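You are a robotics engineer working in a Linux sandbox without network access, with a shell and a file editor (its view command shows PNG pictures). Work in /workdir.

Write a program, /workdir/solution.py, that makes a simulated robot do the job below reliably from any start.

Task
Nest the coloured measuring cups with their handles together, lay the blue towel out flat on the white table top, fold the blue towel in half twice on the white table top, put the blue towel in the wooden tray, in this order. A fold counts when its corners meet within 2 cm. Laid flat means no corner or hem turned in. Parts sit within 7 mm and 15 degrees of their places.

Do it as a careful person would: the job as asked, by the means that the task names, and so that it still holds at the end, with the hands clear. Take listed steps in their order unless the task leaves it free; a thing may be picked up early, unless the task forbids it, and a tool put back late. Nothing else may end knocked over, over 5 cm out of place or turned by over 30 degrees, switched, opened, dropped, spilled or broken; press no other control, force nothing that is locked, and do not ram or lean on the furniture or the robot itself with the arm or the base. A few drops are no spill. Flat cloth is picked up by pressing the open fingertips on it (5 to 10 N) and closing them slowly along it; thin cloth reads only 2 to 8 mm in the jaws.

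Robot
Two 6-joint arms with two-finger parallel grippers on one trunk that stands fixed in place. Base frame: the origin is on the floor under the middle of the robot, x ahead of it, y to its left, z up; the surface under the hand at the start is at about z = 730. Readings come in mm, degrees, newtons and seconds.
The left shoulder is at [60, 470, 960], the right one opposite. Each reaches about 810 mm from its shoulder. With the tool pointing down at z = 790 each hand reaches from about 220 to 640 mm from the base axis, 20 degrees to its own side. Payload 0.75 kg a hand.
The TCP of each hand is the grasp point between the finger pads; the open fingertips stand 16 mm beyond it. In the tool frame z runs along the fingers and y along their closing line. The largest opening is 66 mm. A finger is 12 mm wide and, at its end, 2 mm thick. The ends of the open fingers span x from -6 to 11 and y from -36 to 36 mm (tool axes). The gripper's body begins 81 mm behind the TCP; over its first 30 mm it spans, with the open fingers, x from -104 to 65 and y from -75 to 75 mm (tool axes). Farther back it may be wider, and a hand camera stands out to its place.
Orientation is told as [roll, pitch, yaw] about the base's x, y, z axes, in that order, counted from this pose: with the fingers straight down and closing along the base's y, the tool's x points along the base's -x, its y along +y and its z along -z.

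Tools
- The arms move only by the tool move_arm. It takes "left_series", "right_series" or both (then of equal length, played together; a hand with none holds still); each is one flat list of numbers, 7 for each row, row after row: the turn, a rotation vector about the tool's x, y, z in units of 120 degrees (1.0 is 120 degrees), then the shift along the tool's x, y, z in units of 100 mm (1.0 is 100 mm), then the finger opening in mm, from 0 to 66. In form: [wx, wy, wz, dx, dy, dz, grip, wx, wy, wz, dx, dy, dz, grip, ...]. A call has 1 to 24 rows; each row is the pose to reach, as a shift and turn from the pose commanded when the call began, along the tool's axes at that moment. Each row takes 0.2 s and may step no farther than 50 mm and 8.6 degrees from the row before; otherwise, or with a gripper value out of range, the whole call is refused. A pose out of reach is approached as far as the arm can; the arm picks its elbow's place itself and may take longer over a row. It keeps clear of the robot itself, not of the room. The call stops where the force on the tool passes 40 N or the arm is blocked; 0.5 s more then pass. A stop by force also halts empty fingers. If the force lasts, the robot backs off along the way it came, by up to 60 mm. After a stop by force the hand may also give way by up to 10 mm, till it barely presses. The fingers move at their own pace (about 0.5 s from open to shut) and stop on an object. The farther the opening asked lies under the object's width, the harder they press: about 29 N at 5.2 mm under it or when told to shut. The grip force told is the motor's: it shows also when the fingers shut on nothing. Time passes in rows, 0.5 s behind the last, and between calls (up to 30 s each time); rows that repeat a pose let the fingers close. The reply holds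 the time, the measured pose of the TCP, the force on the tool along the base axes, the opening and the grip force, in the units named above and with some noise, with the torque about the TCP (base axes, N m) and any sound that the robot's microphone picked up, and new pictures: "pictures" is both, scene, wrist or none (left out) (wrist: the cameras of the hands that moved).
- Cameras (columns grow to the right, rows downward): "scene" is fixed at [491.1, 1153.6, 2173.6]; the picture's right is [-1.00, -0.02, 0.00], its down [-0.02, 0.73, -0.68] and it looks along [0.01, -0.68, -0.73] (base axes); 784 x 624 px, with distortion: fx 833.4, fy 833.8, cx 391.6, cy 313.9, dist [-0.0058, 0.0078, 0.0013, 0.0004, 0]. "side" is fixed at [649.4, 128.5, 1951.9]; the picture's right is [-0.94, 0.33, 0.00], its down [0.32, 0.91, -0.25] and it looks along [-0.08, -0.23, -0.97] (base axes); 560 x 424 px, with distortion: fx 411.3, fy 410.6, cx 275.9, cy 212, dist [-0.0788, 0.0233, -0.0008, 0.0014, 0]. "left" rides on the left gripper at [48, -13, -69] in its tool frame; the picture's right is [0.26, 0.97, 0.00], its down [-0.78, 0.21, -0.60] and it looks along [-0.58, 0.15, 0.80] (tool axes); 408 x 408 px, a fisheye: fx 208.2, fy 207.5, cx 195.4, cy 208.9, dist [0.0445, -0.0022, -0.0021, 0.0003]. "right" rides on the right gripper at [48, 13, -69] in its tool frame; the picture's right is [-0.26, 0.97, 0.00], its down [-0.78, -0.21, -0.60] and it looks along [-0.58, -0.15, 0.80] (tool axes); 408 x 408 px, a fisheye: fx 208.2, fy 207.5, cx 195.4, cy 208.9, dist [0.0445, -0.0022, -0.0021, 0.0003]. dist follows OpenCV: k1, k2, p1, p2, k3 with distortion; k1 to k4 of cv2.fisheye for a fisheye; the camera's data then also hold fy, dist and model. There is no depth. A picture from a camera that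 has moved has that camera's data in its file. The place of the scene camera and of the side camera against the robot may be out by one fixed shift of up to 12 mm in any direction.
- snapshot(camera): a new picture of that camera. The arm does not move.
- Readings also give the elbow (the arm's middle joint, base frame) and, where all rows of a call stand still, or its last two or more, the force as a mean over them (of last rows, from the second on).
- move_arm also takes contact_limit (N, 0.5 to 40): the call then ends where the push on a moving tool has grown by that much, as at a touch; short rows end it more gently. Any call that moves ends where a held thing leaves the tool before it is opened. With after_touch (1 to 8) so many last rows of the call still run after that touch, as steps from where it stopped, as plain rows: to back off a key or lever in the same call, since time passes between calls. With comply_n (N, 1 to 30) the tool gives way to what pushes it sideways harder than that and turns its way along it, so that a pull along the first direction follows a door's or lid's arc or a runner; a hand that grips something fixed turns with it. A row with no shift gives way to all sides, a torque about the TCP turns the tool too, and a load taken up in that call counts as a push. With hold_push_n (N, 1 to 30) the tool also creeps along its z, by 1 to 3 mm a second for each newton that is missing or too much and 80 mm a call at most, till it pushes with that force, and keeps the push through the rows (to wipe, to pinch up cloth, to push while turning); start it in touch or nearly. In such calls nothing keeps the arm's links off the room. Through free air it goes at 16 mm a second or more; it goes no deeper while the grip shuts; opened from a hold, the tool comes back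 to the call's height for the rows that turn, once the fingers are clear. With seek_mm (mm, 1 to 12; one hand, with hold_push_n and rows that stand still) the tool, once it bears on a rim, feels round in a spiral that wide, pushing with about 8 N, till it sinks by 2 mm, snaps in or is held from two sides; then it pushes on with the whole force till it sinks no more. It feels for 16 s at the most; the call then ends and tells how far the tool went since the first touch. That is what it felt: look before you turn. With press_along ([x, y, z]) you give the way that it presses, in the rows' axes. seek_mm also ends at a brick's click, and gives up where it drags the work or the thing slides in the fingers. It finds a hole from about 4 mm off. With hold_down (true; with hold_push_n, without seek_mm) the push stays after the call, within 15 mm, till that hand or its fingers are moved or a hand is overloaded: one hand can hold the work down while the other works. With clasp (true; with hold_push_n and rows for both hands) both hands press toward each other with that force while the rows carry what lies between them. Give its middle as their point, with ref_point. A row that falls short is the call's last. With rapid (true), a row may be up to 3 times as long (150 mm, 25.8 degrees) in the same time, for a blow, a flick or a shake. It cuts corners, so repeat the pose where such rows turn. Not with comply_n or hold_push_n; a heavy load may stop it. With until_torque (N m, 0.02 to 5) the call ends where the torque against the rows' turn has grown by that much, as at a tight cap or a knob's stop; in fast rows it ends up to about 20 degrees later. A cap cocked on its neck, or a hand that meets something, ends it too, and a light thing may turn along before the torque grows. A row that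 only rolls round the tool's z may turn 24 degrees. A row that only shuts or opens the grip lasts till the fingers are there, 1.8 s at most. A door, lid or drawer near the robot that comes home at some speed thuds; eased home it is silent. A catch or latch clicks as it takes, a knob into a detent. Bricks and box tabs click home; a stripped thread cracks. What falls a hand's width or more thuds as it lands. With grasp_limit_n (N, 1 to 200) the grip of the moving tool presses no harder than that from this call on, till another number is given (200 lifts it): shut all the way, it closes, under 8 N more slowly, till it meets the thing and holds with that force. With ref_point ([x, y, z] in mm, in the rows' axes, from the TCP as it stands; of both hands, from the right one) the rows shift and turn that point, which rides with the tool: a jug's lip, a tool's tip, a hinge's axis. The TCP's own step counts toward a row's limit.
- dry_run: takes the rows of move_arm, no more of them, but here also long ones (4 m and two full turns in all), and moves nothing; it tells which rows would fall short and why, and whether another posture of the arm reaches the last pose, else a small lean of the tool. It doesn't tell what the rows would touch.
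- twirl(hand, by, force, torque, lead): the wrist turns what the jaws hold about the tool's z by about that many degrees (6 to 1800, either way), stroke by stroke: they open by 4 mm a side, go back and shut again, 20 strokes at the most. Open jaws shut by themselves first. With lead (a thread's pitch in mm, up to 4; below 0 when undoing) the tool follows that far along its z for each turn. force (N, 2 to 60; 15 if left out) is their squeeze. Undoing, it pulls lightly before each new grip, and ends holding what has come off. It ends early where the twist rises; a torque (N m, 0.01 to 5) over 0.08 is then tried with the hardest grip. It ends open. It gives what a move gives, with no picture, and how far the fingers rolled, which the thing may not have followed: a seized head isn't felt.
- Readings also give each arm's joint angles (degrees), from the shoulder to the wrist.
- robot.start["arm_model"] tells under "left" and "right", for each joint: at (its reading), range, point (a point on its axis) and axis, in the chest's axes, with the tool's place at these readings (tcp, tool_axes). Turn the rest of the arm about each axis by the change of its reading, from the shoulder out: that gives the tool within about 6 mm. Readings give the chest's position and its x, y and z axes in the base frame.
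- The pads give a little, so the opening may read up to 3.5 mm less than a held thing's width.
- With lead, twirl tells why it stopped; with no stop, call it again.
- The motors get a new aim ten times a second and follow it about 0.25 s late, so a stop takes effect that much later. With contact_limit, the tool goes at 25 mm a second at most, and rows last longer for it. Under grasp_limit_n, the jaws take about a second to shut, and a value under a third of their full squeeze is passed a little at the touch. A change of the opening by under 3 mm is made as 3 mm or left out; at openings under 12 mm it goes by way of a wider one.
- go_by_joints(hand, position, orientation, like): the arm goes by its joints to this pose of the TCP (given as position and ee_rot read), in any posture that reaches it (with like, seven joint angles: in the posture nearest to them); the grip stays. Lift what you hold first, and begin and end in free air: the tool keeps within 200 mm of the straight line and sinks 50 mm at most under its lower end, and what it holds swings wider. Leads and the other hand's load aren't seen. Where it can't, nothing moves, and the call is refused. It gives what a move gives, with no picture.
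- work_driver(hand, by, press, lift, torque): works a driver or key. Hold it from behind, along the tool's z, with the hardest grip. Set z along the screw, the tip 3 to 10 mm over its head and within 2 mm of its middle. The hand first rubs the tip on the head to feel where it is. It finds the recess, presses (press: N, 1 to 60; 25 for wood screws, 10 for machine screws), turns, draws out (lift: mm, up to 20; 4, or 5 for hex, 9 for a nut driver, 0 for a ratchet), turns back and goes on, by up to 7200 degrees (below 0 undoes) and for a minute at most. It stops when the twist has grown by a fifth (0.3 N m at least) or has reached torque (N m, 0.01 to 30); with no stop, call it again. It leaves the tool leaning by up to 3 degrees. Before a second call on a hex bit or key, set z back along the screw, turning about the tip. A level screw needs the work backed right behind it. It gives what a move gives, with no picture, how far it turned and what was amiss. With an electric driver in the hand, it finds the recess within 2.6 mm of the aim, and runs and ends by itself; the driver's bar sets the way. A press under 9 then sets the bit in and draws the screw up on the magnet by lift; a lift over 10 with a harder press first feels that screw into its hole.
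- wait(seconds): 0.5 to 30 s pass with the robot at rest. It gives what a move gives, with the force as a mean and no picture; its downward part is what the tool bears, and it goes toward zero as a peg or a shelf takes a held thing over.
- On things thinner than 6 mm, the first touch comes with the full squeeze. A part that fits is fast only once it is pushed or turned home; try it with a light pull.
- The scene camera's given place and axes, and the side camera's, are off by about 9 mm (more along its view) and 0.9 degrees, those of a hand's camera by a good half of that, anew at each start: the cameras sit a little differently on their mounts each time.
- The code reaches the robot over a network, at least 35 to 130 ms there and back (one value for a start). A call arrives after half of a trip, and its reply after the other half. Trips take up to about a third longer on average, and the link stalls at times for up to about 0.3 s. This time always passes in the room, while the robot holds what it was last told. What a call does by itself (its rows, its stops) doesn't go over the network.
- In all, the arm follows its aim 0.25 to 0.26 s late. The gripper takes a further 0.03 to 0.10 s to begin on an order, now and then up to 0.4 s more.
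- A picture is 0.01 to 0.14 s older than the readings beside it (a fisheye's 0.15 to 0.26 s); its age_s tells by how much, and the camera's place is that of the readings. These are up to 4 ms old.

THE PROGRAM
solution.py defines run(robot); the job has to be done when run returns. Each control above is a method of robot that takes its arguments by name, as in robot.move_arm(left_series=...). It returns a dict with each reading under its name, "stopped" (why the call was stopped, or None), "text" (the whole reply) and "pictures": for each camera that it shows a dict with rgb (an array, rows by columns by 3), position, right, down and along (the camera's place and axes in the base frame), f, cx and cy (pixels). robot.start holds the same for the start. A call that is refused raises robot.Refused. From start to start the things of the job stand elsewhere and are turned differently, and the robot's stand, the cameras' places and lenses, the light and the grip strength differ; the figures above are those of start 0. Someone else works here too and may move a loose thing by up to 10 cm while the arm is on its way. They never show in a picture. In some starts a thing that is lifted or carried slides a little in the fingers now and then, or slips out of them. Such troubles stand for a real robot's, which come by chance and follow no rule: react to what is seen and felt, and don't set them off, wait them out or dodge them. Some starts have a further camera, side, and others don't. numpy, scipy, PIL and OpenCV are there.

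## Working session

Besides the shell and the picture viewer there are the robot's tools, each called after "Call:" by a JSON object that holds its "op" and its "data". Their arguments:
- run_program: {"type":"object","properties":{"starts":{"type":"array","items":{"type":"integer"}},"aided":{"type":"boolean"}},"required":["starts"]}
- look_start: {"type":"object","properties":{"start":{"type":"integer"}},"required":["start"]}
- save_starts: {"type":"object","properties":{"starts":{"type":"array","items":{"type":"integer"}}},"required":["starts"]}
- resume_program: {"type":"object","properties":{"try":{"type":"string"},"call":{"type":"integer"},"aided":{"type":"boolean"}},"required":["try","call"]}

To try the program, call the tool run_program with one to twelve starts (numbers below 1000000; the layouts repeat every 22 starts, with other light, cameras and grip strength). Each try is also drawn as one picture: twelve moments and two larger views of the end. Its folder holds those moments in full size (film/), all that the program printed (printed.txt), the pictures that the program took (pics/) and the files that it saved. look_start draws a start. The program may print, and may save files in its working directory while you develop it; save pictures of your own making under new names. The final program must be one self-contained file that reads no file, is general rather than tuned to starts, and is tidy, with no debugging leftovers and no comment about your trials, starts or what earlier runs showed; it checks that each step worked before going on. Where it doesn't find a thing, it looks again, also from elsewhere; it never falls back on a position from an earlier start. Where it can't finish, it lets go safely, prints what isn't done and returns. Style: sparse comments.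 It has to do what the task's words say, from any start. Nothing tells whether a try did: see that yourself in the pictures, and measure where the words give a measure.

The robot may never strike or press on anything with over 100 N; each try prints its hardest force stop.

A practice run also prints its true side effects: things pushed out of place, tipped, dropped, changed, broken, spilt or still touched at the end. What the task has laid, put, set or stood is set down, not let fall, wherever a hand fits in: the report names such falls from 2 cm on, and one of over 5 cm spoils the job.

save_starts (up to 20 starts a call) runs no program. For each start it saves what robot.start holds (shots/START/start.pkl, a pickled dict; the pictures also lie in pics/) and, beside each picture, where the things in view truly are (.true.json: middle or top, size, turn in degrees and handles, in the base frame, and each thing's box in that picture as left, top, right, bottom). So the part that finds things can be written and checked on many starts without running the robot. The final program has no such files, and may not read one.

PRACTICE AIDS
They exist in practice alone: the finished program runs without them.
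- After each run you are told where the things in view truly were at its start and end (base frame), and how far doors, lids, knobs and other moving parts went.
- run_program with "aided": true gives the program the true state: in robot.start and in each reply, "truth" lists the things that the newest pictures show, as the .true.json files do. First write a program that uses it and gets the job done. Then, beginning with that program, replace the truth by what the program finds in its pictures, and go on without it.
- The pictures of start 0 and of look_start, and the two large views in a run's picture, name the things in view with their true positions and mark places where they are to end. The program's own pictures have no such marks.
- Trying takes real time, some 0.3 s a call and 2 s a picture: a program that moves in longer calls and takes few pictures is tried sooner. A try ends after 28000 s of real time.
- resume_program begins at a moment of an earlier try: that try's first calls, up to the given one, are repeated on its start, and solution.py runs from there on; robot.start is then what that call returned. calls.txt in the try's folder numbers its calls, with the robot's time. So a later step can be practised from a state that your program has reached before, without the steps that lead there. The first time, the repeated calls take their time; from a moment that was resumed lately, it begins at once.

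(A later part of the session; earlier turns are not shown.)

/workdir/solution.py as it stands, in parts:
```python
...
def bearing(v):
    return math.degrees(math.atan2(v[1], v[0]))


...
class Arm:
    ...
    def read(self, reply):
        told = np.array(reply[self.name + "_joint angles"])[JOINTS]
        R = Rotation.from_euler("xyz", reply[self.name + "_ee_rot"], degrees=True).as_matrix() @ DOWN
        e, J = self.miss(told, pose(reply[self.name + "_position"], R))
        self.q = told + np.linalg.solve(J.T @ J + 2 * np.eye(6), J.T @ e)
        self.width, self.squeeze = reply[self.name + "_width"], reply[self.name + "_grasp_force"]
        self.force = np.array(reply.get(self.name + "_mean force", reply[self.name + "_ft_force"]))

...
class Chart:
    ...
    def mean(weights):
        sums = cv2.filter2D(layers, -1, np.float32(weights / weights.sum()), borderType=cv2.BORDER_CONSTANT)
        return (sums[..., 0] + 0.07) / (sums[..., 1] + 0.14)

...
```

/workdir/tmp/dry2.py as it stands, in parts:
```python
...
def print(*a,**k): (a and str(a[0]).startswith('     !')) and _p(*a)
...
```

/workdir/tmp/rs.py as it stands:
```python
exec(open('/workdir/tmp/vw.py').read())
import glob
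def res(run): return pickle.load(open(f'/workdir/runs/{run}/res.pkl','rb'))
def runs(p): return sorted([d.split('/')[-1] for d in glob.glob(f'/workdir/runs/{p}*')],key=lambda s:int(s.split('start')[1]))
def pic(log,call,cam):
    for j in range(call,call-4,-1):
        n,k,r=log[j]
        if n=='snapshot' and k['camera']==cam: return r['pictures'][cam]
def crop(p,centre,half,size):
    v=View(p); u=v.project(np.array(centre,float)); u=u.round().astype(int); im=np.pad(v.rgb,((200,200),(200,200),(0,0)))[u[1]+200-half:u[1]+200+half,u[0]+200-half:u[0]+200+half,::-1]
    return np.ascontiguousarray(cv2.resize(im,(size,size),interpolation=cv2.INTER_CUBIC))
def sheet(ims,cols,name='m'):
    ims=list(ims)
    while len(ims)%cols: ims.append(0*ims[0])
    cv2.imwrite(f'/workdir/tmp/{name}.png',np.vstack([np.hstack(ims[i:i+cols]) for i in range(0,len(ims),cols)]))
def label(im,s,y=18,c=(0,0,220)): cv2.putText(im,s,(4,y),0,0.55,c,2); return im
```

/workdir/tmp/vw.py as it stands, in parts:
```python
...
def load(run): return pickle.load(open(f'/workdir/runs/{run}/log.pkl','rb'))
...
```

Call:
{"op": "run_program", "data": {"starts": [101,102,103,104,105,106,107,108,109,110,111,112]}}

```text
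start 101: the program ran to its end; ended at 2028 s after 1255 calls; force stops 0; side effects: none; picture: runs/091_start101/film.png
truly, at the start (base frame, mm): plastic measure middle [592.0, 70.0, 753.0], turned -2.0 degrees; plastic measure middle [699.0, -116.0, 753.0], turned 9.0 degrees; plastic measure middle [354.0, 178.0, 753.0], turned 149.0 degrees; plastic measure middle [392.0, -23.0, 752.0], turned 179.0 degrees; plastic measure middle [676.0, 208.0, 752.0], turned -34.0 degrees; plastic measure middle [356.0, -131.0, 752.0], turned -90.0 degrees; plastic measure middle [278.0, 30.0, 751.0], turned -97.0 degrees; blue towel middle [505.0, -273.0, 758.0], its own corners [[544.0, -275.0, 731.0], [477.0, -399.0, 731.0], [553.0, -315.0, 731.0], [487.0, -143.0, 731.0]], 18% lying open; white table top top [595.0, -240.0, 730.0], turned 90.0 degrees; wooden tray top [458.0, -545.0, 736.0], turned -89.0 degrees; wooden tray middle [458.0, -545.0, 745.0], turned -89.0 degrees
truly, at the end (base frame, mm): plastic measure middle [431.0, 185.0, 753.0], turned -10.0 degrees; plastic measure middle [433.0, 180.0, 757.0], turned -8.0 degrees; plastic measure middle [433.0, 178.0, 761.0], turned -8.0 degrees; plastic measure middle [432.0, 180.0, 764.0], turned -10.0 degrees; plastic measure middle [432.0, 181.0, 768.0], turned -11.0 degrees; plastic measure middle [433.0, 184.0, 771.0], turned -6.0 degrees; plastic measure middle [432.0, 186.0, 775.0], turned -4.0 degrees; blue towel middle [462.0, -129.0, 736.0], its own corners [[336.0, 94.0, 732.0], [417.0, -239.0, 731.0], [516.0, -352.0, 754.0], [518.0, 39.0, 744.0]], 67% lying open; white table top top [595.0, -240.0, 730.0], turned 90.0 degrees; wooden tray top [459.0, -545.0, 736.0], turned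 -89.0 degrees; wooden tray middle [459.0, -545.0, 745.0], turned -89.0 degrees
move stopped: stopped in row 12 (left hand): the held thing left the tool; the commanded pose is now the measured one
the yellow cup is not in its place
the nest is not in its place
the corners lie 19 mm apart
a pinch missed the towel
Not done (the towel is not seen to lie well folded in the tray): spreading, folding and stowing the towel; the last check of the cups

start 102: the program ran to its end; ended at 2129 s after 1272 calls; force stops 0; side effects: none; picture: runs/091_start102/film.png
truly, at the start (base frame, mm): plastic measure middle [643.0, 163.0, 753.0], turned -4.0 degrees; plastic measure middle [633.0, -65.0, 753.0], turned -12.0 degrees; plastic measure middle [360.0, 277.0, 753.0], turned -27.0 degrees; plastic measure middle [371.0, 144.0, 752.0], turned -174.0 degrees; plastic measure middle [549.0, 309.0, 752.0], turned 25.0 degrees; plastic measure middle [479.0, 5.0, 752.0], turned 174.0 degrees; plastic measure middle [308.0, 10.0, 751.0], turned -63.0 degrees; blue towel middle [453.0, -209.0, 760.0], its own corners [[497.0, -202.0, 731.0], [424.0, -332.0, 731.0], [505.0, -274.0, 748.0], [443.0, -80.0, 731.0]], 18% lying open; white table top top [545.0, -140.0, 730.0], turned 90.0 degrees; wooden tray top [370.0, -454.0, 736.0], turned -85.0 degrees; wooden tray middle [370.0, -454.0, 745.0], turned -85.0 degrees
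truly, at the end (base frame, mm): plastic measure middle [424.0, 305.0, 753.0], turned 60.0 degrees; plastic measure middle [429.0, 301.0, 757.0], turned 55.0 degrees; plastic measure middle [427.0, 303.0, 761.0], turned 60.0 degrees; plastic measure middle [426.0, 306.0, 764.0], turned 60.0 degrees; plastic measure middle [429.0, 303.0, 768.0], turned 55.0 degrees; plastic measure middle [427.0, 303.0, 771.0], turned 57.0 degrees; plastic measure middle [430.0, 303.0, 775.0], turned 57.0 degrees; blue towel middle [370.0, -451.0, 740.0], its own corners [[467.0, -368.0, 743.0], [464.0, -390.0, 753.0], [462.0, -371.0, 737.0], [463.0, -367.0, 743.0]], 26% lying open; white table top top [545.0, -140.0, 730.0], turned 90.0 degrees; wooden tray top [370.0, -453.0, 736.0], turned -85.0 degrees; wooden tray middle [370.0, -453.0, 745.0], turned -85.0 degrees
the pink cup is not in its place
the corners lie 19 mm apart
the corners lie 19 mm apart
Not done (the towel is not seen to lie well folded in the tray): spreading, folding and stowing the towel; the last check of the cups

start 103: the program ran to its end; ended at 2047 s after 1266 calls; force stops 0; side effects: none; picture: runs/091_start103/film.png
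truly, at the start (base frame, mm): plastic measure middle [634.0, 154.0, 753.0], turned 1.0 degrees; plastic measure middle [560.0, 0.0, 753.0], turned 5.0 degrees; plastic measure middle [376.0, 265.0, 753.0], turned -173.0 degrees; plastic measure middle [291.0, 157.0, 752.0], turned 179.0 degrees; plastic measure middle [543.0, 302.0, 752.0], turned -156.0 degrees; plastic measure middle [380.0, 44.0, 752.0], turned -1.0 degrees; plastic measure middle [327.0, -51.0, 751.0], turned -158.0 degrees; blue towel middle [455.0, -173.0, 758.0], its own corners [[494.0, -175.0, 731.0], [427.0, -299.0, 731.0], [503.0, -215.0, 731.0], [437.0, -43.0, 731.0]], 18% lying open; white table top top [545.0, -140.0, 730.0], turned 90.0 degrees; wooden tray top [492.0, -443.0, 736.0], turned -87.0 degrees; wooden tray middle [492.0, -443.0, 745.0], turned -87.0 degrees
truly, at the end (base frame, mm): plastic measure middle [429.0, 292.0, 753.0], turned 29.0 degrees; plastic measure middle [431.0, 291.0, 757.0], turned 29.0 degrees; plastic measure middle [432.0, 290.0, 761.0], turned 26.0 degrees; plastic measure middle [431.0, 291.0, 764.0], turned 31.0 degrees; plastic measure middle [428.0, 292.0, 768.0], turned 32.0 degrees; plastic measure middle [429.0, 292.0, 771.0], turned 29.0 degrees; plastic measure middle [430.0, 293.0, 775.0], turned 29.0 degrees; blue towel middle [498.0, -59.0, 740.0], its own corners [[503.0, 160.0, 732.0], [397.0, -126.0, 754.0], [519.0, -289.0, 731.0], [387.0, 8.0, 755.0]], 42% lying open; white table top top [545.0, -140.0, 730.0], turned 90.0 degrees; wooden tray top [492.0, -443.0, 736.0], turned -87.0 degrees; wooden tray middle [492.0, -443.0, 745.0], turned -87.0 degrees
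truly, parts that move: second window handle turns from 0 (shut) to 90 (open) degrees: 0 at the start, 0 to 0 on the way, 0 at the end
the corners lie 22 mm apart
move stopped: stopped in row 4 (left hand): the held thing left the tool; the commanded pose is now the measured one
Not done (the towel is not seen to lie well folded in the tray): spreading, folding and stowing the towel; the last check of the cups

start 104: the program ran to its end; ended at 2044 s after 1299 calls; force stops 0; side effects: none; picture: runs/091_start104/film.png
truly, at the start (base frame, mm): plastic measure middle [583.0, 112.0, 753.0], turned -5.0 degrees; plastic measure middle [570.0, -115.0, 753.0], turned 58.0 degrees; plastic measure middle [265.0, 231.0, 753.0], turned -104.0 degrees; plastic measure middle [323.0, 103.0, 752.0], turned 179.0 degrees; plastic measure middle [520.0, 238.0, 752.0], turned 6.0 degrees; plastic measure middle [353.0, -6.0, 752.0], turned -165.0 degrees; plastic measure middle [242.0, -96.0, 751.0], turned -77.0 degrees; blue towel middle [329.0, -224.0, 759.0], its own corners [[376.0, -215.0, 731.0], [331.0, -363.0, 731.0], [378.0, -280.0, 788.0], [294.0, -97.0, 731.0]], 19% lying open; white table top top [495.0, -190.0, 730.0], turned 90.0 degrees; wooden tray top [471.0, -551.0, 736.0], turned -87.0 degrees
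truly, at the end (base frame, mm): plastic measure middle [399.0, 250.0, 753.0], turned 61.0 degrees; plastic measure middle [405.0, 247.0, 757.0], turned 53.0 degrees; plastic measure middle [403.0, 249.0, 761.0], turned 60.0 degrees; plastic measure middle [401.0, 251.0, 764.0], turned 61.0 degrees; plastic measure middle [399.0, 252.0, 768.0], turned 62.0 degrees; plastic measure middle [400.0, 252.0, 771.0], turned 61.0 degrees; plastic measure middle [398.0, 251.0, 775.0], turned 61.0 degrees; blue towel middle [452.0, -109.0, 735.0], its own corners [[560.0, -326.0, 731.0], [563.0, 88.0, 745.0], [314.0, 112.0, 732.0], [327.0, -307.0, 731.0]], 84% lying open; white table top top [495.0, -190.0, 730.0], turned 90.0 degrees; wooden tray top [471.0, -551.0, 736.0], turned -87.0 degrees; wooden tray middle [471.0, -551.0, 745.0], turned -87.0 degrees
truly, parts that move: second window handle turns from 0 (shut) to 90 (open) degrees: 0 at the start, 0 to 0 on the way, 0 at the end
missed the red cup
the corners lie 19 mm apart
the corners lie 17 mm apart
Not done (the towel is not seen to lie well folded in the tray): spreading, folding and stowing the towel; the last check of the cups

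start 105: the program ran to its end; ended at 1839 s after 1092 calls; force stops 0; side effects: none; picture: runs/091_start105/film.png
truly, at the start (base frame, mm): plastic measure middle [583.0, 107.0, 753.0], turned -2.0 degrees; plastic measure middle [690.0, -138.0, 753.0], turned -18.0 degrees; plastic measure middle [354.0, 208.0, 753.0], turned 179.0 degrees; plastic measure middle [371.0, 93.0, 752.0], turned 178.0 degrees; plastic measure middle [542.0, 261.0, 752.0], turned -179.0 degrees; plastic measure middle [512.0, -21.0, 752.0], turned -168.0 degrees; plastic measure middle [366.0, -39.0, 751.0], turned -40.0 degrees; blue towel middle [495.0, -257.0, 759.0], its own corners [[543.0, -251.0, 731.0], [477.0, -381.0, 731.0], [542.0, -306.0, 731.0], [471.0, -110.0, 731.0]], 19% lying open; white table top top [595.0, -190.0, 730.0], turned 90.0 degrees; wooden tray top [541.0, -501.0, 736.0], turned -80.0 degrees; wooden tray middle [541.0, -501.0, 745.0], turned -80.0 degrees
truly, at the end (base frame, mm): plastic measure middle [423.0, 247.0, 753.0], turned 61.0 degrees; plastic measure middle [425.0, 246.0, 757.0], turned 64.0 degrees; plastic measure middle [424.0, 245.0, 761.0], turned 62.0 degrees; plastic measure middle [422.0, 246.0, 764.0], turned 61.0 degrees; plastic measure middle [418.0, 247.0, 768.0], turned 64.0 degrees; plastic measure middle [416.0, 248.0, 771.0], turned 64.0 degrees; plastic measure middle [421.0, 247.0, 775.0], turned 61.0 degrees; blue towel middle [543.0, -498.0, 740.0], its own corners [[626.0, -423.0, 747.0], [625.0, -403.0, 739.0], [621.0, -401.0, 739.0], [628.0, -414.0, 738.0]], 27% lying open; white table top top [595.0, -190.0, 730.0], turned 90.0 degrees; wooden tray top [541.0, -501.0, 736.0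], turned -80.0 degrees; wooden tray middle [541.0, -501.0, 745.0], turned -80.0 degrees
the fingers did not get round the orange cup's wall
the pink cup caught on the rim
a pinch missed the towel
a pinch missed the towel
the corners lie 30 mm apart
Not done (the towel is not seen to lie well folded in the tray): spreading, folding and stowing the towel; the last check of the cups

start 106: the program ran to its end; ended at 2006 s after 1279 calls; force stops 0; side effects: none; picture: runs/091_start106/film.png
truly, at the start (base frame, mm): plastic measure middle [614.0, 146.0, 753.0], turned 11.0 degrees; plastic measure middle [686.0, -119.0, 753.0], turned 7.0 degrees; plastic measure middle [438.0, 230.0, 753.0], turned 178.0 degrees; plastic measure middle [348.0, 55.0, 752.0], turned 165.0 degrees; plastic measure middle [575.0, 307.0, 752.0], turned 74.0 degrees; plastic measure middle [462.0, -21.0, 752.0], turned -84.0 degrees; plastic measure middle [307.0, -97.0, 751.0], turned -125.0 degrees; blue towel middle [505.0, -223.0, 758.0], its own corners [[544.0, -225.0, 731.0], [477.0, -349.0, 731.0], [553.0, -265.0, 731.0], [487.0, -93.0, 731.0]], 18% lying open; white table top top [595.0, -190.0, 730.0], turned 90.0 degrees; wooden tray top [447.0, -543.0, 736.0], turned -96.0 degrees; wooden tray middle [447.0, -543.0, 745.0], turned -96.0 degrees
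truly, at the end (base frame, mm): plastic measure middle [440.0, 239.0, 753.0], turned 4.0 degrees; plastic measure middle [441.0, 239.0, 757.0], turned 4.0 degrees; plastic measure middle [443.0, 238.0, 761.0], turned 4.0 degrees; plastic measure middle [442.0, 236.0, 764.0], turned 4.0 degrees; plastic measure middle [442.0, 236.0, 768.0], turned 4.0 degrees; plastic measure middle [442.0, 236.0, 771.0], turned 4.0 degrees; plastic measure middle [441.0, 238.0, 775.0], turned 5.0 degrees; blue towel middle [352.0, -112.0, 746.0], its own corners [[382.0, -51.0, 745.0], [414.0, -202.0, 731.0], [322.0, -122.0, 733.0], [269.0, 50.0, 737.0]], 35% lying open; white table top top [595.0, -190.0, 730.0], turned 90.0 degrees; wooden tray top [447.0, -543.0, 736.0], turned -96.0 degrees; wooden tray middle [447.0, -543.0, 745.0], turned -96.0 degrees
missed the yellow cup
move stopped: stopped in row 4 (left hand): the held thing left the tool; the commanded pose is now the measured one
a pinch missed the towel
a pinch missed the towel
Not done (the towel is not seen to lie well folded in the tray): spreading, folding and stowing the towel; the last check of the cups

start 107: the program ran to its end; ended at 2133 s after 1339 calls; force stops 0; side effects: none; picture: runs/091_start107/film.png
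truly, at the start (base frame, mm): plastic measure middle [520.0, 108.0, 753.0], turned -5.0 degrees; plastic measure middle [646.0, -122.0, 753.0], turned -1.0 degrees; plastic measure middle [370.0, 259.0, 753.0], turned 3.0 degrees; plastic measure middle [346.0, 128.0, 752.0], turned 169.0 degrees; plastic measure middle [631.0, 250.0, 752.0], turned -172.0 degrees; plastic measure middle [329.0, -86.0, 752.0], turned -159.0 degrees; plastic measure middle [202.0, 19.0, 751.0], turned 109.0 degrees; blue towel middle [463.0, -263.0, 755.0], its own corners [[504.0, -241.0, 731.0], [481.0, -386.0, 731.0], [515.0, -313.0, 756.0], [384.0, -137.0, 731.0]], 21% lying open; white table top top [545.0, -190.0, 730.0], turned 90.0 degrees; wooden tray top [369.0, -524.0, 736.0], turned -96.0 degrees; wooden tray middle [369.0, -524.0, 745.0], turned -96.0 degrees
truly, at the end (base frame, mm): plastic measure middle [517.0, 250.0, 753.0], turned 59.0 degrees; plastic measure middle [521.0, 250.0, 757.0], turned 54.0 degrees; plastic measure middle [518.0, 250.0, 761.0], turned 60.0 degrees; plastic measure middle [521.0, 250.0, 764.0], turned 59.0 degrees; plastic measure middle [521.0, 250.0, 768.0], turned 59.0 degrees; plastic measure middle [522.0, 251.0, 771.0], turned 58.0 degrees; plastic measure middle [519.0, 250.0, 775.0], turned 60.0 degrees; blue towel middle [499.0, -114.0, 735.0], its own corners [[526.0, -357.0, 736.0], [378.0, -38.0, 747.0], [513.0, 96.0, 732.0], [337.0, -203.0, 732.0]], 56% lying open; white table top top [545.0, -190.0, 730.0], turned 90.0 degrees; wooden tray top [369.0, -524.0, 736.0], turned -96.0 degrees; wooden tray middle [369.0, -524.0, 745.0], turned -96.0 degrees
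move stopped: out of reach
the corners lie 23 mm apart
move stopped: stopped in row 2 (right hand): the held thing left the tool; the commanded pose is now the measured one
a pinch missed the towel
a pinch missed the towel
Not done (the towel is not seen to lie well folded in the tray): spreading, folding and stowing the towel; the last check of the cups

start 108: the program ran to its end; ended at 1840 s after 1143 calls; force stops 0; side effects: none; picture: runs/091_start108/film.png
truly, at the start (base frame, mm): plastic measure middle [656.0, 117.0, 753.0], turned 2.0 degrees; plastic measure middle [594.0, -75.0, 753.0], turned 11.0 degrees; plastic measure middle [352.0, 221.0, 753.0], turned 177.0 degrees; plastic measure middle [380.0, 108.0, 752.0], turned 1.0 degrees; plastic measure middle [669.0, 286.0, 752.0], turned 70.0 degrees; plastic measure middle [333.0, -98.0, 752.0], turned 25.0 degrees; plastic measure middle [276.0, 99.0, 751.0], turned 101.0 degrees; blue towel middle [484.0, -268.0, 760.0], its own corners [[525.0, -264.0, 731.0], [454.0, -384.0, 731.0], [524.0, -341.0, 783.0], [468.0, -135.0, 731.0]], 18% lying open; white table top top [595.0, -190.0, 730.0], turned 90.0 degrees; wooden tray top [490.0, -520.0, 736.0], turned -85.0 degrees; wooden tray middle [490.0, -520.0, 745.0], turned -85.0 degrees
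truly, at the end (base frame, mm): plastic measure middle [433.0, 231.0, 753.0], turned -10.0 degrees; plastic measure middle [434.0, 234.0, 757.0], turned -8.0 degrees; plastic measure middle [433.0, 232.0, 761.0], turned -11.0 degrees; plastic measure middle [433.0, 234.0, 764.0], turned -6.0 degrees; plastic measure middle [435.0, 232.0, 768.0], turned -6.0 degrees; plastic measure middle [436.0, 230.0, 771.0], turned -10.0 degrees; plastic measure middle [435.0, 230.0, 775.0], turned -9.0 degrees; blue towel middle [498.0, -544.0, 742.0], its own corners [[588.0, -455.0, 742.0], [593.0, -475.0, 750.0], [591.0, -461.0, 737.0], [592.0, -461.0, 741.0]], 25% lying open; white table top top [595.0, -190.0, 730.0], turned 90.0 degrees; wooden tray top [491.0, -520.0, 736.0], turned -85.0 degrees; wooden tray middle [491.0, -520.0, 745.0], turned -85.0 degrees
the fingers did not get round the teal cup's wall
the towel's lowest corner is out of reach
the towel's lowest corner is out of reach
the towel's lowest corner is out of reach
the crease did not come between the fingers
the crease did not come between the fingers
the corners lie 20 mm apart
Not done (the towel is not seen to lie well folded in the tray): spreading, folding and stowing the towel; the last check of the cups

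start 109: the program ran to its end; ended at 2125 s after 1353 calls; force stops 0; side effects: none; picture: runs/091_start109/film.png
truly, at the start (base frame, mm): plastic measure middle [520.0, 158.0, 753.0], turned -5.0 degrees; plastic measure middle [602.0, -38.0, 753.0], turned -1.0 degrees; plastic measure middle [337.0, 286.0, 753.0], turned -163.0 degrees; plastic measure middle [350.0, 167.0, 752.0], turned 7.0 degrees; plastic measure middle [702.0, 221.0, 752.0], turned 47.0 degrees; plastic measure middle [351.0, -22.0, 752.0], turned -105.0 degrees; plastic measure middle [275.0, 44.0, 751.0], turned -87.0 degrees; blue towel middle [491.0, -213.0, 761.0], its own corners [[531.0, -204.0, 731.0], [459.0, -328.0, 731.0], [534.0, -293.0, 746.0], [492.0, -50.0, 738.0]], 18% lying open; white table top top [545.0, -140.0, 730.0], turned 90.0 degrees; wooden tray top [395.0, -474.0, 736.0], turned -75.0 degrees; wooden tray middle [395.0, -474.0, 745.0], turned -75.0 degrees
truly, at the end (base frame, mm): plastic measure middle [434.0, 281.0, 753.0], turned 0.0 degrees; plastic measure middle [433.0, 283.0, 757.0], turned -1.0 degrees; plastic measure middle [432.0, 284.0, 761.0], turned -1.0 degrees; plastic measure middle [433.0, 283.0, 764.0], turned -1.0 degrees; plastic measure middle [435.0, 280.0, 768.0], turned -4.0 degrees; plastic measure middle [434.0, 281.0, 771.0], turned -3.0 degrees; plastic measure middle [434.0, 281.0, 775.0], turned 0.0 degrees; blue towel middle [459.0, -56.0, 732.0], its own corners [[318.0, -270.0, 735.0], [334.0, 161.0, 735.0], [535.0, 144.0, 749.0], [538.0, -264.0, 733.0]], 84% lying open; white table top top [545.0, -140.0, 730.0], turned 90.0 degrees; wooden tray top [395.0, -474.0, 736.0], turned -75.0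 degrees; wooden tray middle [395.0, -474.0, 745.0], turned -75.0 degrees
the corners lie 21 mm apart
the corners lie 18 mm apart
Not done (the towel is not seen to lie well folded in the tray): spreading, folding and stowing the towel; the last check of the cups

start 110: the program ran to its end; ended at 934 s after 590 calls; force stops 0; side effects: none; picture: runs/091_start110/film.png
truly, at the start (base frame, mm): plastic measure middle [636.0, 111.0, 753.0], turned 6.0 degrees; plastic measure middle [681.0, -105.0, 753.0], turned 37.0 degrees; plastic measure middle [308.0, 231.0, 753.0], turned -155.0 degrees; plastic measure middle [350.0, 98.0, 752.0], turned 174.0 degrees; plastic measure middle [545.0, 270.0, 752.0], turned 146.0 degrees; plastic measure middle [519.0, -9.0, 752.0], turned -3.0 degrees; plastic measure middle [337.0, -41.0, 751.0], turned 172.0 degrees; blue towel middle [505.0, -223.0, 758.0], its own corners [[544.0, -225.0, 731.0], [477.0, -349.0, 731.0], [553.0, -265.0, 731.0], [487.0, -93.0, 731.0]], 18% lying open; white table top top [595.0, -190.0, 730.0], turned 90.0 degrees; wooden tray top [555.0, -499.0, 736.0], turned -93.0 degrees; wooden tray middle [555.0, -499.0, 745.0], turned -93.0 degrees
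truly, at the end (base frame, mm): plastic measure middle [443.0, 264.0, 753.0], turned 91.0 degrees; plastic measure middle [445.0, 264.0, 757.0], turned 93.0 degrees; plastic measure middle [447.0, 265.0, 761.0], turned 90.0 degrees; plastic measure middle [445.0, 265.0, 764.0], turned 90.0 degrees; plastic measure middle [443.0, 265.0, 768.0], turned 91.0 degrees; plastic measure middle [445.0, 265.0, 771.0], turned 91.0 degrees; plastic measure middle [444.0, 265.0, 775.0], turned 89.0 degrees; blue towel middle [558.0, -481.0, 740.0], its own corners [[652.0, -399.0, 747.0], [655.0, -404.0, 737.0], [644.0, -431.0, 742.0], [659.0, -403.0, 746.0]], 28% lying open; white table top top [595.0, -190.0, 730.0], turned 90.0 degrees; wooden tray top [555.0, -499.0, 736.0], turned -93.0 degrees; wooden tray middle [555.0, -499.0, 745.0], turned -93.0 degrees
Done.

start 111: the program ran to its end; ended at 1705 s after 1055 calls; force stops 0; side effects: none; picture: runs/091_start111/film.png
truly, at the start (base frame, mm): plastic measure middle [562.0, 172.0, 753.0], turned 1.0 degrees; plastic measure middle [588.0, -56.0, 753.0], turned -36.0 degrees; plastic measure middle [315.0, 281.0, 753.0], turned -166.0 degrees; plastic measure middle [297.0, 159.0, 752.0], turned -167.0 degrees; plastic measure middle [556.0, 286.0, 752.0], turned 0.0 degrees; plastic measure middle [425.0, 26.0, 752.0], turned -162.0 degrees; plastic measure middle [309.0, -50.0, 751.0], turned -97.0 degrees; blue towel middle [446.0, -220.0, 761.0], its own corners [[499.0, -212.0, 731.0], [408.0, -329.0, 731.0], [486.0, -277.0, 738.0], [429.0, -83.0, 731.0]], 19% lying open; white table top top [545.0, -140.0, 730.0], turned 90.0 degrees; wooden tray top [494.0, -441.0, 736.0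], turned -82.0 degrees; wooden tray middle [494.0, -441.0, 745.0], turned -82.0 degrees
truly, at the end (base frame, mm): plastic measure middle [431.0, 300.0, 753.0], turned 31.0 degrees; plastic measure middle [433.0, 299.0, 757.0], turned 30.0 degrees; plastic measure middle [432.0, 299.0, 761.0], turned 32.0 degrees; plastic measure middle [431.0, 297.0, 764.0], turned 31.0 degrees; plastic measure middle [431.0, 295.0, 768.0], turned 31.0 degrees; plastic measure middle [432.0, 296.0, 771.0], turned 32.0 degrees; plastic measure middle [433.0, 300.0, 775.0], turned 33.0 degrees; blue towel middle [489.0, -442.0, 741.0], its own corners [[554.0, -329.0, 740.0], [563.0, -345.0, 740.0], [568.0, -363.0, 755.0], [554.0, -333.0, 743.0]], 26% lying open; white table top top [545.0, -140.0, 730.0], turned 90.0 degrees; wooden tray top [494.0, -441.0, 736.0], turned -82.0 degrees; wooden tray middle [494.0, -441.0, 745.0], turned -82.0 degrees
the pink cup is not in its place
the pink cup is not in its place
the pink cup is not in its place
the pink cup is not in its place
the pink cup is not in its place
the corners lie 20 mm apart
move stopped: out of reach
Not done (the towel is not seen to lie well folded in the tray): spreading, folding and stowing the towel; the last check of the cups

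start 112: the program ran to its end; ended at 2079 s after 1332 calls; force stops 0; side effects: none; picture: runs/091_start112/film.png
truly, at the start (base frame, mm): plastic measure middle [507.0, 167.0, 753.0], turned -7.0 degrees; plastic measure middle [549.0, -22.0, 753.0], turned 13.0 degrees; plastic measure middle [387.0, 332.0, 753.0], turned 59.0 degrees; plastic measure middle [316.0, 174.0, 752.0], turned 150.0 degrees; plastic measure middle [666.0, 244.0, 752.0], turned 97.0 degrees; plastic measure middle [394.0, 38.0, 752.0], turned -157.0 degrees; plastic measure middle [284.0, 15.0, 751.0], turned -67.0 degrees; blue towel middle [430.0, -224.0, 759.0], its own corners [[491.0, -216.0, 733.0], [394.0, -338.0, 731.0], [469.0, -304.0, 767.0], [406.0, -92.0, 731.0]], 19% lying open; white table top top [545.0, -140.0, 730.0], turned 90.0 degrees; wooden tray top [526.0, -454.0, 736.0], turned -91.0 degrees
truly, at the end (base frame, mm): plastic measure middle [517.0, 284.0, 753.0], turned -1.0 degrees; plastic measure middle [521.0, 281.0, 757.0], turned -4.0 degrees; plastic measure middle [519.0, 282.0, 761.0], turned -2.0 degrees; plastic measure middle [516.0, 282.0, 764.0], turned -6.0 degrees; plastic measure middle [517.0, 285.0, 768.0], turned 1.0 degrees; plastic measure middle [494.0, 309.0, 772.0], turned 90.0 degrees; plastic measure middle [518.0, 284.0, 775.0], turned 0.0 degrees; blue towel middle [495.0, -51.0, 737.0], its own corners [[507.0, -266.0, 757.0], [419.0, 82.0, 731.0], [478.0, 191.0, 736.0], [415.0, -191.0, 731.0]], 48% lying open; white table top top [545.0, -140.0, 730.0], turned 90.0 degrees; wooden tray top [526.0, -454.0, 736.0], turned -91.0 degrees; wooden tray middle [526.0, -454.0, 745.0], turned -91.0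 degrees
the pink cup is not in its place
the pink cup is not in its place
the pink cup is not in its place
the pink cup is not in its place
the pink cup is not in its place
the pink cup is not in its place
the towel slipped
a pinch missed the towel
a pinch missed the towel
move stopped: stopped in row 4 (left hand): the held thing left the tool; the commanded pose is now the measured one
a pinch missed the towel
a pinch missed the towel
a pinch missed the towel
a pinch missed the towel
Not done (the towel is not seen to lie well folded in the tray): spreading, folding and stowing the towel; the last check of the cups
```

```bash
cd /workdir; cp solution.py tmp/sol_091.py; ls runs/091_start110/pics | tail -4; cat runs/091_start110/pics/$(ls runs/091_start110/pics | grep json | tail -1) | head -c 500; cat > tmp/a5.py <<'E'
exec(open('/workdir/tmp/rs.py').read())
import json,os
ims=[]
for s in range(101,113):
    fs=sorted(glob.glob(f'runs/091_start{s}/pics/*.json'),key=lambda f:int(os.path.basename(f).split('_')[0])); out=[]
    J=[(int(os.path.basename(f).split('_')[0]),f,json.load(open(f))) for f in fs]
    for i,(k,f,j) in enumerate(J):
        p=j.get('position') or j.get('pos'); 
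        single=(i==0 or J[i-1][0]!=k-1) and (i==len(J)-1 or J[i+1][0]!=k+1)
        if not single or k<350 or not 885<p[2]<945: continue
        left='left' in f
        if (left and p[0]<420 and -30<p[1]<130 and abs(bearing(np.array(j['along']))-135)<35) or (not left and p[1]<-380):
            im=cv2.imread(f[:-4]+'png'); 
            if (im[...,0].astype(int)-im[...,2]>30).mean()<0.06: continue
            out.append(k); ims.append(label(cv2.resize(im[30:250,95:315],(300,300),interpolation=cv2.INTER_CUBIC),f"{s} {k} {'q' if left else 'T'} y{p[1]:.0f}"))
    print(s,out)
print(len(ims)); sheet(ims,8)
E
python3 tmp/a5.py
```

```text
639_right.json
639_right.png
643_left.json
643_left.png
{"position": [475.3, 301.7, 956.0], "right": [0.9723, -0.231, -0.0361], "down": [-0.1202, -0.6265, 0.7701], "along": [-0.2005, -0.7444, -0.6369], "f": 208.2, "cx": 195.4, "cy": 208.9, "fy": 207.5, "dist": [0.0445, -0.0022, -0.0021, 0.0003], "model": "fisheye", "age_s": 0.188}101 []
102 []
103 []
104 []
105 []
106 []
107 []
108 []
109 []
110 []
111 []
112 []
0Traceback (most recent call last):
  File "/workdir/tmp/a5.py", line 17, in <module>
    print(len(ims)); sheet(ims,8)
                     ~~~~~^^^^^^^
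  File "<string>", line 15, in sheet
    return _nx.concatenate(arrs, 0, dtype=dtype, casting=casting)
           ~~~~~~~~~~~~~~~^^^^^^^^^^^^^^^^^^^^^^^^^^^^^^^^^^^^^^^
ValueError: need at least one array to concatenate
```

View /workdir/tmp/m.png

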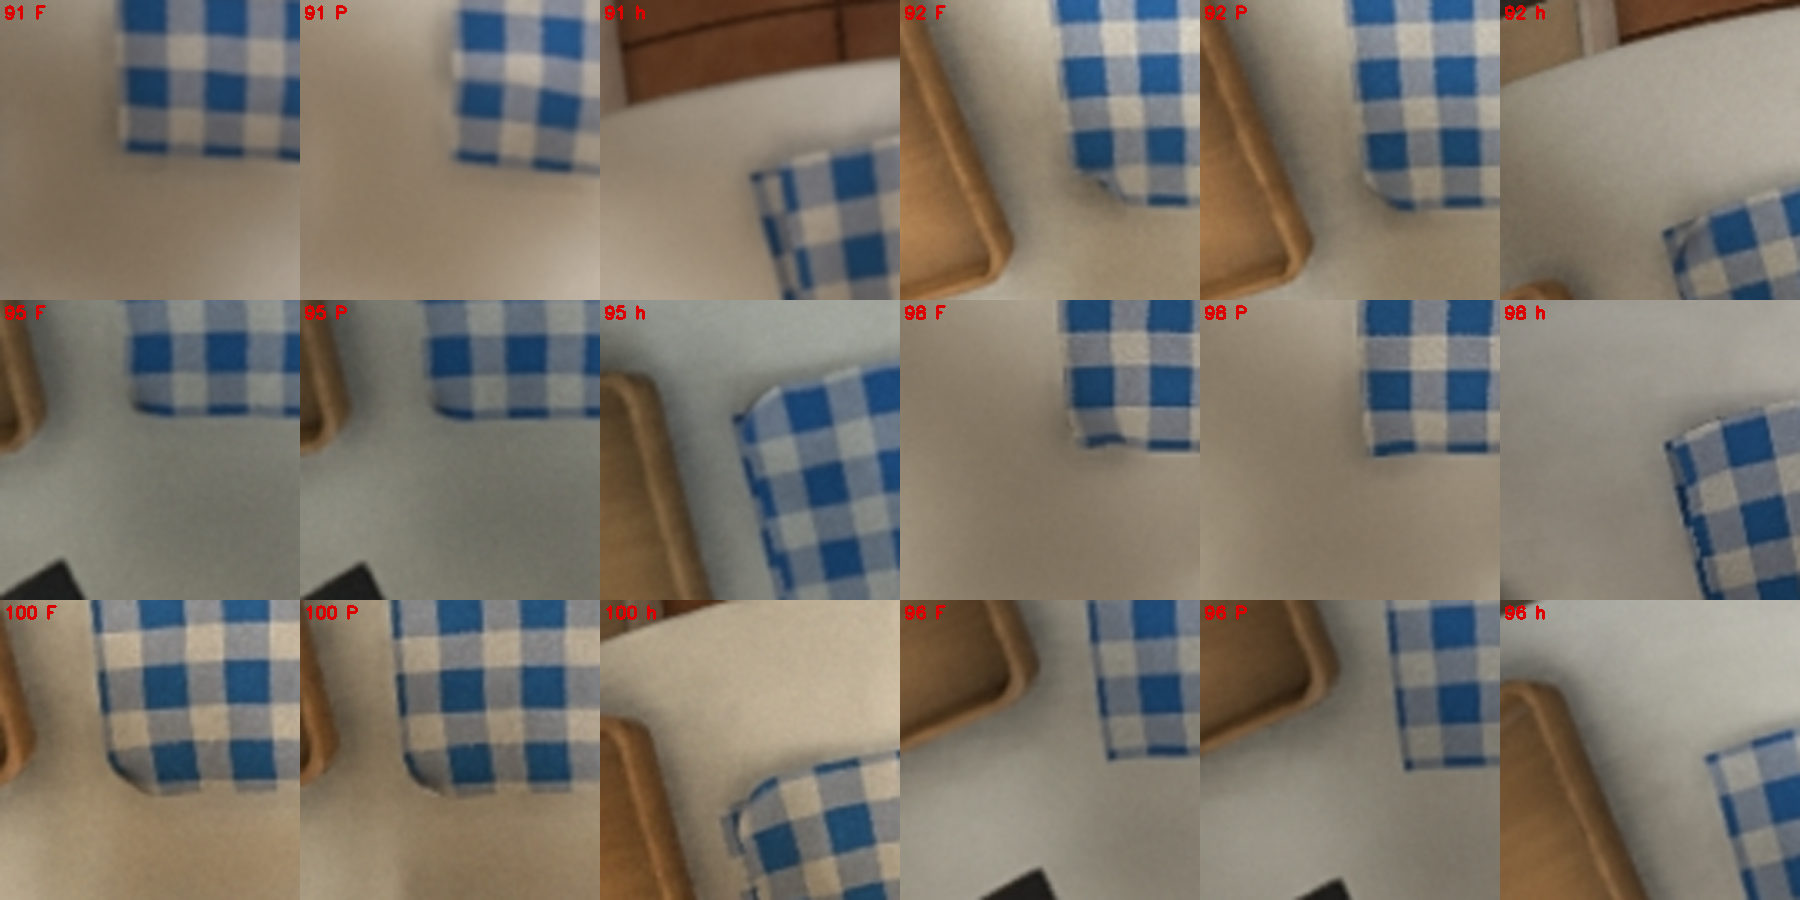

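```bash
cd /workdir; sed -n 172,452p src/p4_cups.py
```

```text
    def stack(self):
        return [cup for cup in self.cups if cup.nested or cup is self.cups[0]]

    def see_nest(self, view):
        """Updates the poses of the nested cups; tells whether the innermost was seen."""
        *outer, top = self.stack()
        before = top.pose
        if not top.locate(view):
            return False
        moved = gap(before, top.pose)[0] > 10
        for cup in outer:
            cup.pose = top.pose @ inv(before) @ cup.pose if moved else cup.pose
            cup.track(view, cup.pose)
        return True

    def search(self, seen, name):
        """Looks from the survey's places in turn until seen accepts a picture."""
        rig = self.rig
        for arm in rig.arms:
            arm.grip = OPEN
            park(rig, *rig.arms)
            for place in SURVEY[arm.name]:
                go(rig, arm, hand_pose(*place))
                if seen(rig.look(arm)[0]):
                    return
        raise Trouble(f"the {name} is not to be seen")

    def pick(self, arm, cup, pinch):
        """Takes the cup by its wall and lifts it."""
        rig = self.rig
        arm.grip = AJAR
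        grasp = cup.pose @ pinch.hand
        rig.move(arm, shifted(grasp, UP * 60), shifted(grasp, UP * 42))
        self.moving = arm, cup, grasp
        rig.lower({arm: grasp}, [24, 13, 0], step=6.5)
        if (arm.tool() - grasp)[2, 3] > 5:
            raise Trouble(f"the fingers did not get round the {cup.name} cup's wall")
        print('  grasp', (arm.tool() - grasp)[:3, 3], arm.offset)  # DEBUG
        rig.fingers([arm], 0, 7)
        if not arm.holds() or arm.width > 6:
            raise Trouble(f"missed the {cup.name} cup")
        rig.move(arm, shifted(grasp, UP * 15), shifted(grasp, UP * 75), step=20)

    def in_hand(self, arm, cup, view, held):
        """The cup's pose in the tool's frame."""
        T, agree = cup.fit(view, arm.tool() @ held, [2, 2, 2, 2, 2, 4], (16, 8, 4, 2.5, 2.5))
        d = inv(arm.tool()) @ T  # DEBUG
        print('  held', agree, d[:3, 3] - held[:3, 3], turn_of(d[:3, :3] @ held[:3, :3].T), arm.width)  # DEBUG
        if agree < 12 or not arm.holds():
            raise Trouble(f"the {cup.name} cup is not in the hand")
        return inv(arm.tool()) @ T

    def set_down(self, arm, cup, pinch, target):
        rig = self.rig
        go(rig, arm, pinch.beside(target))
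        hand = target @ inv(self.in_hand(arm, cup, rig.look(arm)[0], inv(pinch.hand)))
        rig.move(arm, shifted(hand, UP * 70), shifted(hand, UP * 32), step=20)
        rig.lower({arm: hand}, [18, 8, 0.5], step=5)
        cup.pose, cup.shifted = target, True

    def insert(self, arm, cup, pinch):
        """Lowers the held cup into the innermost one and moves both onto the axis of the largest."""
        rig, red, outer = self.rig, self.cups[0], self.stack()[-1]
        go(rig, arm, pinch.beside(self.seat(cup)))
        view = rig.look(arm)[0]
        held = self.in_hand(arm, cup, view, inv(pinch.hand))
        before = outer.pose
        if not self.see_nest(view):
            self.astray = outer
            raise Trouble("the nest is not in its place")
        print('  outer', outer.pose[:3, 3] - before[:3, 3], outer.pose[:3, 3] - red.pose[:3, 3], round(yaw_of(outer.pose)))  # DEBUG
        target = self.seat(cup)
        hand, rim = target @ inv(held), outer.height - FLOOR
        rig.move(arm, shifted(hand, UP * (rim + 38)), shifted(hand, UP * (rim + 29)), step=20)
        rig.lower({arm: hand}, [rim + 17, rim + 8, rim + 5, rim + 2, rim - 10])
        print('  in', arm.tool()[:3, 3] - hand[:3, 3] - UP * (rim - 10), arm.force)  # DEBUG
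        if (arm.tool() - hand)[2, 3] > rim - 5:
            raise Trouble(f"the {cup.name} cup caught on the rim")
        aside = at((red.pose - target)[:2, 3].clip(-7, 7), 0)
        rig.move(arm, shifted(arm.wanted(), UP * (DROP + 16 - rim)), shifted(arm.wanted(), UP * (DROP + 10 - rim) + aside), step=6)
        print('  down', arm.tool()[:3, 3] - hand[:3, 3] - UP * DROP - aside, arm.force)  # DEBUG
        cup.pose, cup.nested, cup.foot = shifted(target, aside), True, outer.foot + FLOOR

    def release(self, arm):
        rig = self.rig
        self.moving = None
        rig.fingers([arm], 14)
        rig.move(arm, shifted(arm.wanted(), UP * 25), step=10)
        arm.grip = OPEN

    def poise(self, arm, point, yaw):
        """Brings the fingertips down to point, closing across yaw; returns the tool's pose there, or None."""
        for lean in (0, 12, -12, 24, -24, 36, -36, 46, -46):
            for flip in (0, 180):
                T = fingertips(point, yaw + flip, lean)
                q = reach_for(arm, shifted(T, UP * 60))
                if q is not None and strain(arm, T) < 578 and arm.room(q) > 4 and q[4] > 12 and clearance(T) > 0:
                    self.rig.travel({arm: q})
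                    self.rig.move(arm, shifted(T, UP * 40))
                    self.rig.lower({arm: T}, [24, 13, 0], step=6.5)
                    return T
        return None

    def adjust(self, askew=ASKEW, aside=ASIDE):
        """Nudges the cups if the innermost handle is off or they are not on one axis. Tells whether it did."""
        rig, arm, stack = self.rig, self.lookout[0], self.stack()
        red, cup = stack[0], stack[-1]
        yaw, twist = yaw_of(red.pose), wrap(yaw_of(cup.pose) - yaw_of(red.pose))
        rim = at(cup.pose[:2, 3], cup.foot + cup.height - 6)
        outermost, innermost = (at((inner.pose - red.pose)[:2, 3], 0) for inner in (stack[1], cup))
        if abs(twist) > 22:
            arm.grip = 0
            bearings = yaw + np.sign(twist) * np.linspace(abs(twist) + 25, 22, 10)
            arc = [rim + (cup.radius + 35) * heading(angle) for angle in bearings]
            T = self.poise(arm, arc[0], bearings.mean())
            if T is not None:
                rig.move(arm, *[shifted(T, point - arc[0]) for point in arc], step=6)
        elif abs(twist) > askew:
            arm.grip = OPEN
            T = self.poise(arm, rim + (cup.radius + 38) * heading(yaw), yaw)
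            if T is not None:
                rig.fingers([arm], 25, 5)
                rig.fingers([arm], 40)
        elif max(norm(outermost), norm(innermost)) > aside:
            # The innermost cup is pushed from within; once their play is used up, it takes the others along.
            off, carried = (outermost, stack[1:]) if norm(outermost) > aside - 1.5 else (innermost, [cup])
            play = sum(outer.radius - WALL - inner.radius for outer, inner in zip(carried, carried[1:]))
            spare, free = min(2, play / 4), cup.radius - WALL - 4.5
            arm.grip = 0
            T = self.poise(arm, rim, bearing(off) + 90)
            if T is not None:
                ends = [spare - play - free, spare + free, 0] if play > 2 else [-play - free, 0]
                rig.move(arm, *[shifted(T, end * unit(off) - innermost) for end in ends], step=3)
        else:
            return False
        rig.move(arm, shifted(arm.wanted(), UP * 40), step=15)
        return T is not None

    def true_up(self, *tolerances):
        """Looks into the nest, and nudges its cups until they sit on one axis with their handles together."""
        (arm, pinch), top = self.lookout, self.stack()[-1]
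        for retries in (3, 2, 1, 0):
            arm.grip = OPEN
            go(self.rig, arm, pinch.over(self.seat(top)))
            if not self.see_nest(self.rig.look(arm)[0]):
                self.astray = top
                raise Trouble(f"the {top.name} cup is not where it was put")
            print('  nest', round(wrap(yaw_of(top.pose) - yaw_of(self.cups[0].pose)), 1), [round(norm((cup.pose - self.cups[0].pose)[:2, 3]), 1) for cup in self.stack()[1:]], len(self.rig.robot.log) - 1)  # DEBUG
            if not (retries and self.adjust(*tolerances)):
                return

    def transfer(self, cup, target=None):
        """Takes the cup to target, or into the nest. Tells whether it did; it does not if the cup has moved."""
        rig = self.rig
        _, arm, pinch = self.best_plan(cup, cup.pose, self.seat(cup) if target is None else target, target is None)
        if pinch is None:
            raise Trouble(f"there is no way to take the {cup.name} cup")
        self.tried = arm, cup, pinch.spot
        other = rig.left if arm is rig.right else rig.right
        if gap(other.wanted(), hand_pose(*PARK[other.name]))[0] > 20:
            park(rig, other)
        arm.grip = OPEN
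        go(rig, arm, pinch.over(cup.pose))
        before = cup.pose
        if not cup.locate(rig.look(arm)[0]):
            self.astray = cup
            raise Trouble(f"the {cup.name} cup is not in its place")
        print(cup.name, arm.name, pinch.lean, cup.pose[:3, 3] - before[:3, 3], 'nest' if target is None else target[:2, 3])  # DEBUG
        if max(gap(before, cup.pose)) > 10:
            return False
        self.pick(arm, cup, pinch)
        if target is None:
            self.insert(arm, cup, pinch)
        else:
            self.set_down(arm, cup, pinch, target)
        self.release(arm)
        if cup.nested:
            self.lookout = arm, pinch
            self.true_up()
            return True
        go(rig, arm, pinch.over(cup.pose))
        if not cup.locate(rig.look(arm)[0]):
            self.astray = cup
            raise Trouble(f"the {cup.name} cup is not where it was put")
        return True

    def fetch(self, cup):
        """Draws a cup that cannot be taken where it stands nearer by its handle."""
        rig, (points, radii) = self.rig, cup.footprint()
        handle = carry(cup.pose, (cup.radius + 28, 0, cup.height - 9))
        arm = min(rig.arms, key=lambda arm: norm(handle - arm.shoulder))
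        pulls = [50 * heading(bearing(arm.shoulder - handle) + angle) for angle in (0, -20, 20, -40, 40, -60, 60)]
        pull = max(pulls, key=lambda pull: min(12, (self.room_around(points + pull, cup) - radii).min()) + 20 * on_grid(self.bare, points + pull).min())
        park(rig, *rig.arms)
        arm.grip, self.astray = 46, cup
        T = self.poise(arm, handle, yaw_of(cup.pose))
        if T is None:
            raise Trouble(f"the {cup.name} cup is out of reach")
        rig.fingers([arm], 0, 7)
        if arm.holds():
            rig.move(arm, shifted(T, UP * 3), shifted(T, pull + UP * 3), shifted(T, pull), step=8)
            cup.pose, self.astray = shifted(cup.pose, pull), None
        rig.fingers([arm], 36)
        rig.move(arm, shifted(arm.wanted(), UP * 60), step=15)

    def advance(self):
        """Takes the next step."""
        red = self.cups[0]
        lost = self.astray or next((cup for cup in self.cups if cup.pose is None), None)
        self.astray = None
        if lost in self.stack()[1:]:
            self.search(self.see_nest, "nest")
            park(self.rig, *self.rig.arms)
            if self.adjust():
                self.true_up()
        elif lost:
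            self.search(lambda view: lost.locate(view, 1000), lost.name + " cup")
        elif not self.settled:
            self.site = self.choose_site() if self.site is None else self.site
            blocking = [] if self.site is None else self.in_the_way(self.site)
            station = self.way_station(blocking[0], self.site, True)[1] if blocking else None
            if station is not None:
                self.transfer(blocking[0], station)
            elif blocking:
                self.rejected.append(self.site)
                self.site = None
            elif self.site is None and norm((red.pose[:3, 3] - self.rig.left.shoulder)[:2]) > 600:
                self.fetch(red)
            elif self.site is None or self.transfer(red, self.site):
                self.settled, self.site = True, None
        else:
            cup = self.cups[len(self.stack())]
            direct = self.best_plan(cup, cup.pose, self.seat(cup), True)[0]
            limit = 60 if cup.shifted else 18
            cost, station = self.way_station(cup, self.seat(cup), True) if direct > limit else (math.inf, None)
            if min(cost, direct) == math.inf:
                self.fetch(cup)
            else:
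                self.transfer(cup, station if cost < direct + 3 else None)

    def let_go(self):
        """Puts back a cup that is still in the hand, and lifts the hands clear."""
        rig = self.rig
        if self.moving:
            arm, cup, grasp = self.moving
            if arm.holds() and gap(arm.wanted(), grasp)[0] > 12:
                rig.move(arm, shifted(arm.wanted(), UP * max(0, (grasp - arm.wanted())[2, 3] + 95)), step=20)
                go(rig, arm, shifted(grasp, UP * 95))
                rig.move(arm, shifted(grasp, UP * 32), step=20)
                rig.lower({arm: grasp}, [18, 1], step=5)
            self.release(arm)
        for arm in rig.arms:
            if arm.wanted()[2, 3] < TABLE + 130:
                rig.move(arm, shifted(arm.wanted(), UP * 60))

    def nest(self):
        for _ in range(40):
            if len(self.stack()) == len(self.cups) and not self.astray:
                return
            try:
                self.advance()
            except Trouble as trouble:
                print(trouble)
                self.failed.append(self.tried)
                self.let_go()
        raise Trouble("the cups are not nested")

    def finish(self):
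        self.survey()
        self.nest()

    def check(self):
        try:
            self.true_up(14, 6.8)
        except Trouble as trouble:
            print(trouble)
            self.let_go()
            self.nest()
```

```bash
cd /workdir; cat > tmp/a5.py <<'E'
exec(open('/workdir/tmp/rs.py').read())
import json,os
ims=[];cups=[]
for s in range(101,113):
    fs=sorted(glob.glob(f'runs/091_start{s}/pics/*.json'),key=lambda f:int(os.path.basename(f).split('_')[0])); out=[]
    J=[(int(os.path.basename(f).split('_')[0]),f,json.load(open(f))) for f in fs]
    for i,(k,f,j) in enumerate(J):
        p=j['position']; left='left' in f
        single=(i==0 or J[i-1][0]!=k-1) and (i==len(J)-1 or J[i+1][0]!=k+1)
        if not single or not 880<p[2]<965 or k<150: continue
        if (left and p[0]<470 and -90<p[1]<25) or (not left and p[1]<-380):
            im=cv2.imread(f[:-4]+'png')
            if (im[...,0].astype(int)-im[...,2]>30).mean()<0.04: continue
            out.append((k,[round(x) for x in p])); ims.append(label(cv2.resize(im[20:240,80:300],(270,270),interpolation=cv2.INTER_CUBIC),f"{s} {k} {'q' if left else 'T'}"))
    print(s,out)
print(len(ims)); sheet(ims,8)
E
python3 tmp/a5.py; grep -n "def locate" -B2 -A42 src/p3_sight.py
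```

```text
101 [(307, [301, -6, 893]), (774, [279, 1, 919])]
102 [(788, [288, -6, 910]), (1310, [284, 18, 914])]
103 []
104 [(603, [295, 11, 913])]
105 [(1158, [623, -418, 928])]
106 []
107 []
108 []
109 [(701, [293, 10, 918]), (972, [281, 3, 911])]
110 [(608, [289, -3, 912])]
111 [(776, [287, 14, 914]), (1092, [266, -15, 910])]
112 []
11
180-        return self.pose is T
181-
182:    def locate(self, view, within=140):
183-        """Updates the cup's pose from a picture; tells whether it was there to be seen."""
184-        known = self.pose
185-        place, score = peak(self.scores(view), None if known is None else known[:3, 3], within)
186-        if score > 0.45:
187-            yaw, clear = self.handle_yaw(view, at(place, self.foot))
188-            if clear > 0.45 and self.track(view, standing(*place[:2], yaw)):
189-                return True
190-        if known is None or not self.track(view, known):
191-            return False
192-        doubted = self.doubts < 6 and (self.handle_missing(view) or gap(known, self.pose)[0] > 15)
193-        if doubted:
194-            self.pose, self.doubts = known, self.doubts + 1
195-        return not doubted
196-
197-
198-def misfit(view, seen, edges):
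199-    points, pixels, normals = edges
200-    return ((view.pixels(carry(seen, points)) - pixels) * normals).sum(1)
201-
202-
203-def robust_fit(residuals, x, spread, noise, rounds=4, mean=0.0):
204-    """Gauss-Newton fit that discounts outliers, with a Gaussian prior of the given spread about mean."""
205-    prior = 1 / np.asarray(spread, float) ** 2
206-    for _ in range(rounds):
207-        r = residuals(x)
208-        J = np.stack([(residuals(x + 0.01 * step) - r) / 0.01 for step in np.eye(len(x))], 1)
209-        weights = 1 / (noise**2 + r**2)
210-        x = x - np.linalg.solve(J.T @ (J * weights[:, None]) + np.diag(prior), J.T @ (weights * r) + prior * (x - mean))
211-    return x
212-
213-
214-def standing(x, y, yaw, foot=TABLE):
215-    return pose((x, y, foot), turn(UP * yaw))
216-
217-
218-def yaw_of(T):
219-    return bearing(T[:3, 0])
220-
221-
222-def blue_of(view):
223-    return (view.hue > 200) & (view.hue < 235) & (view.saturation > 0.25) & ~view.dark
224-
```

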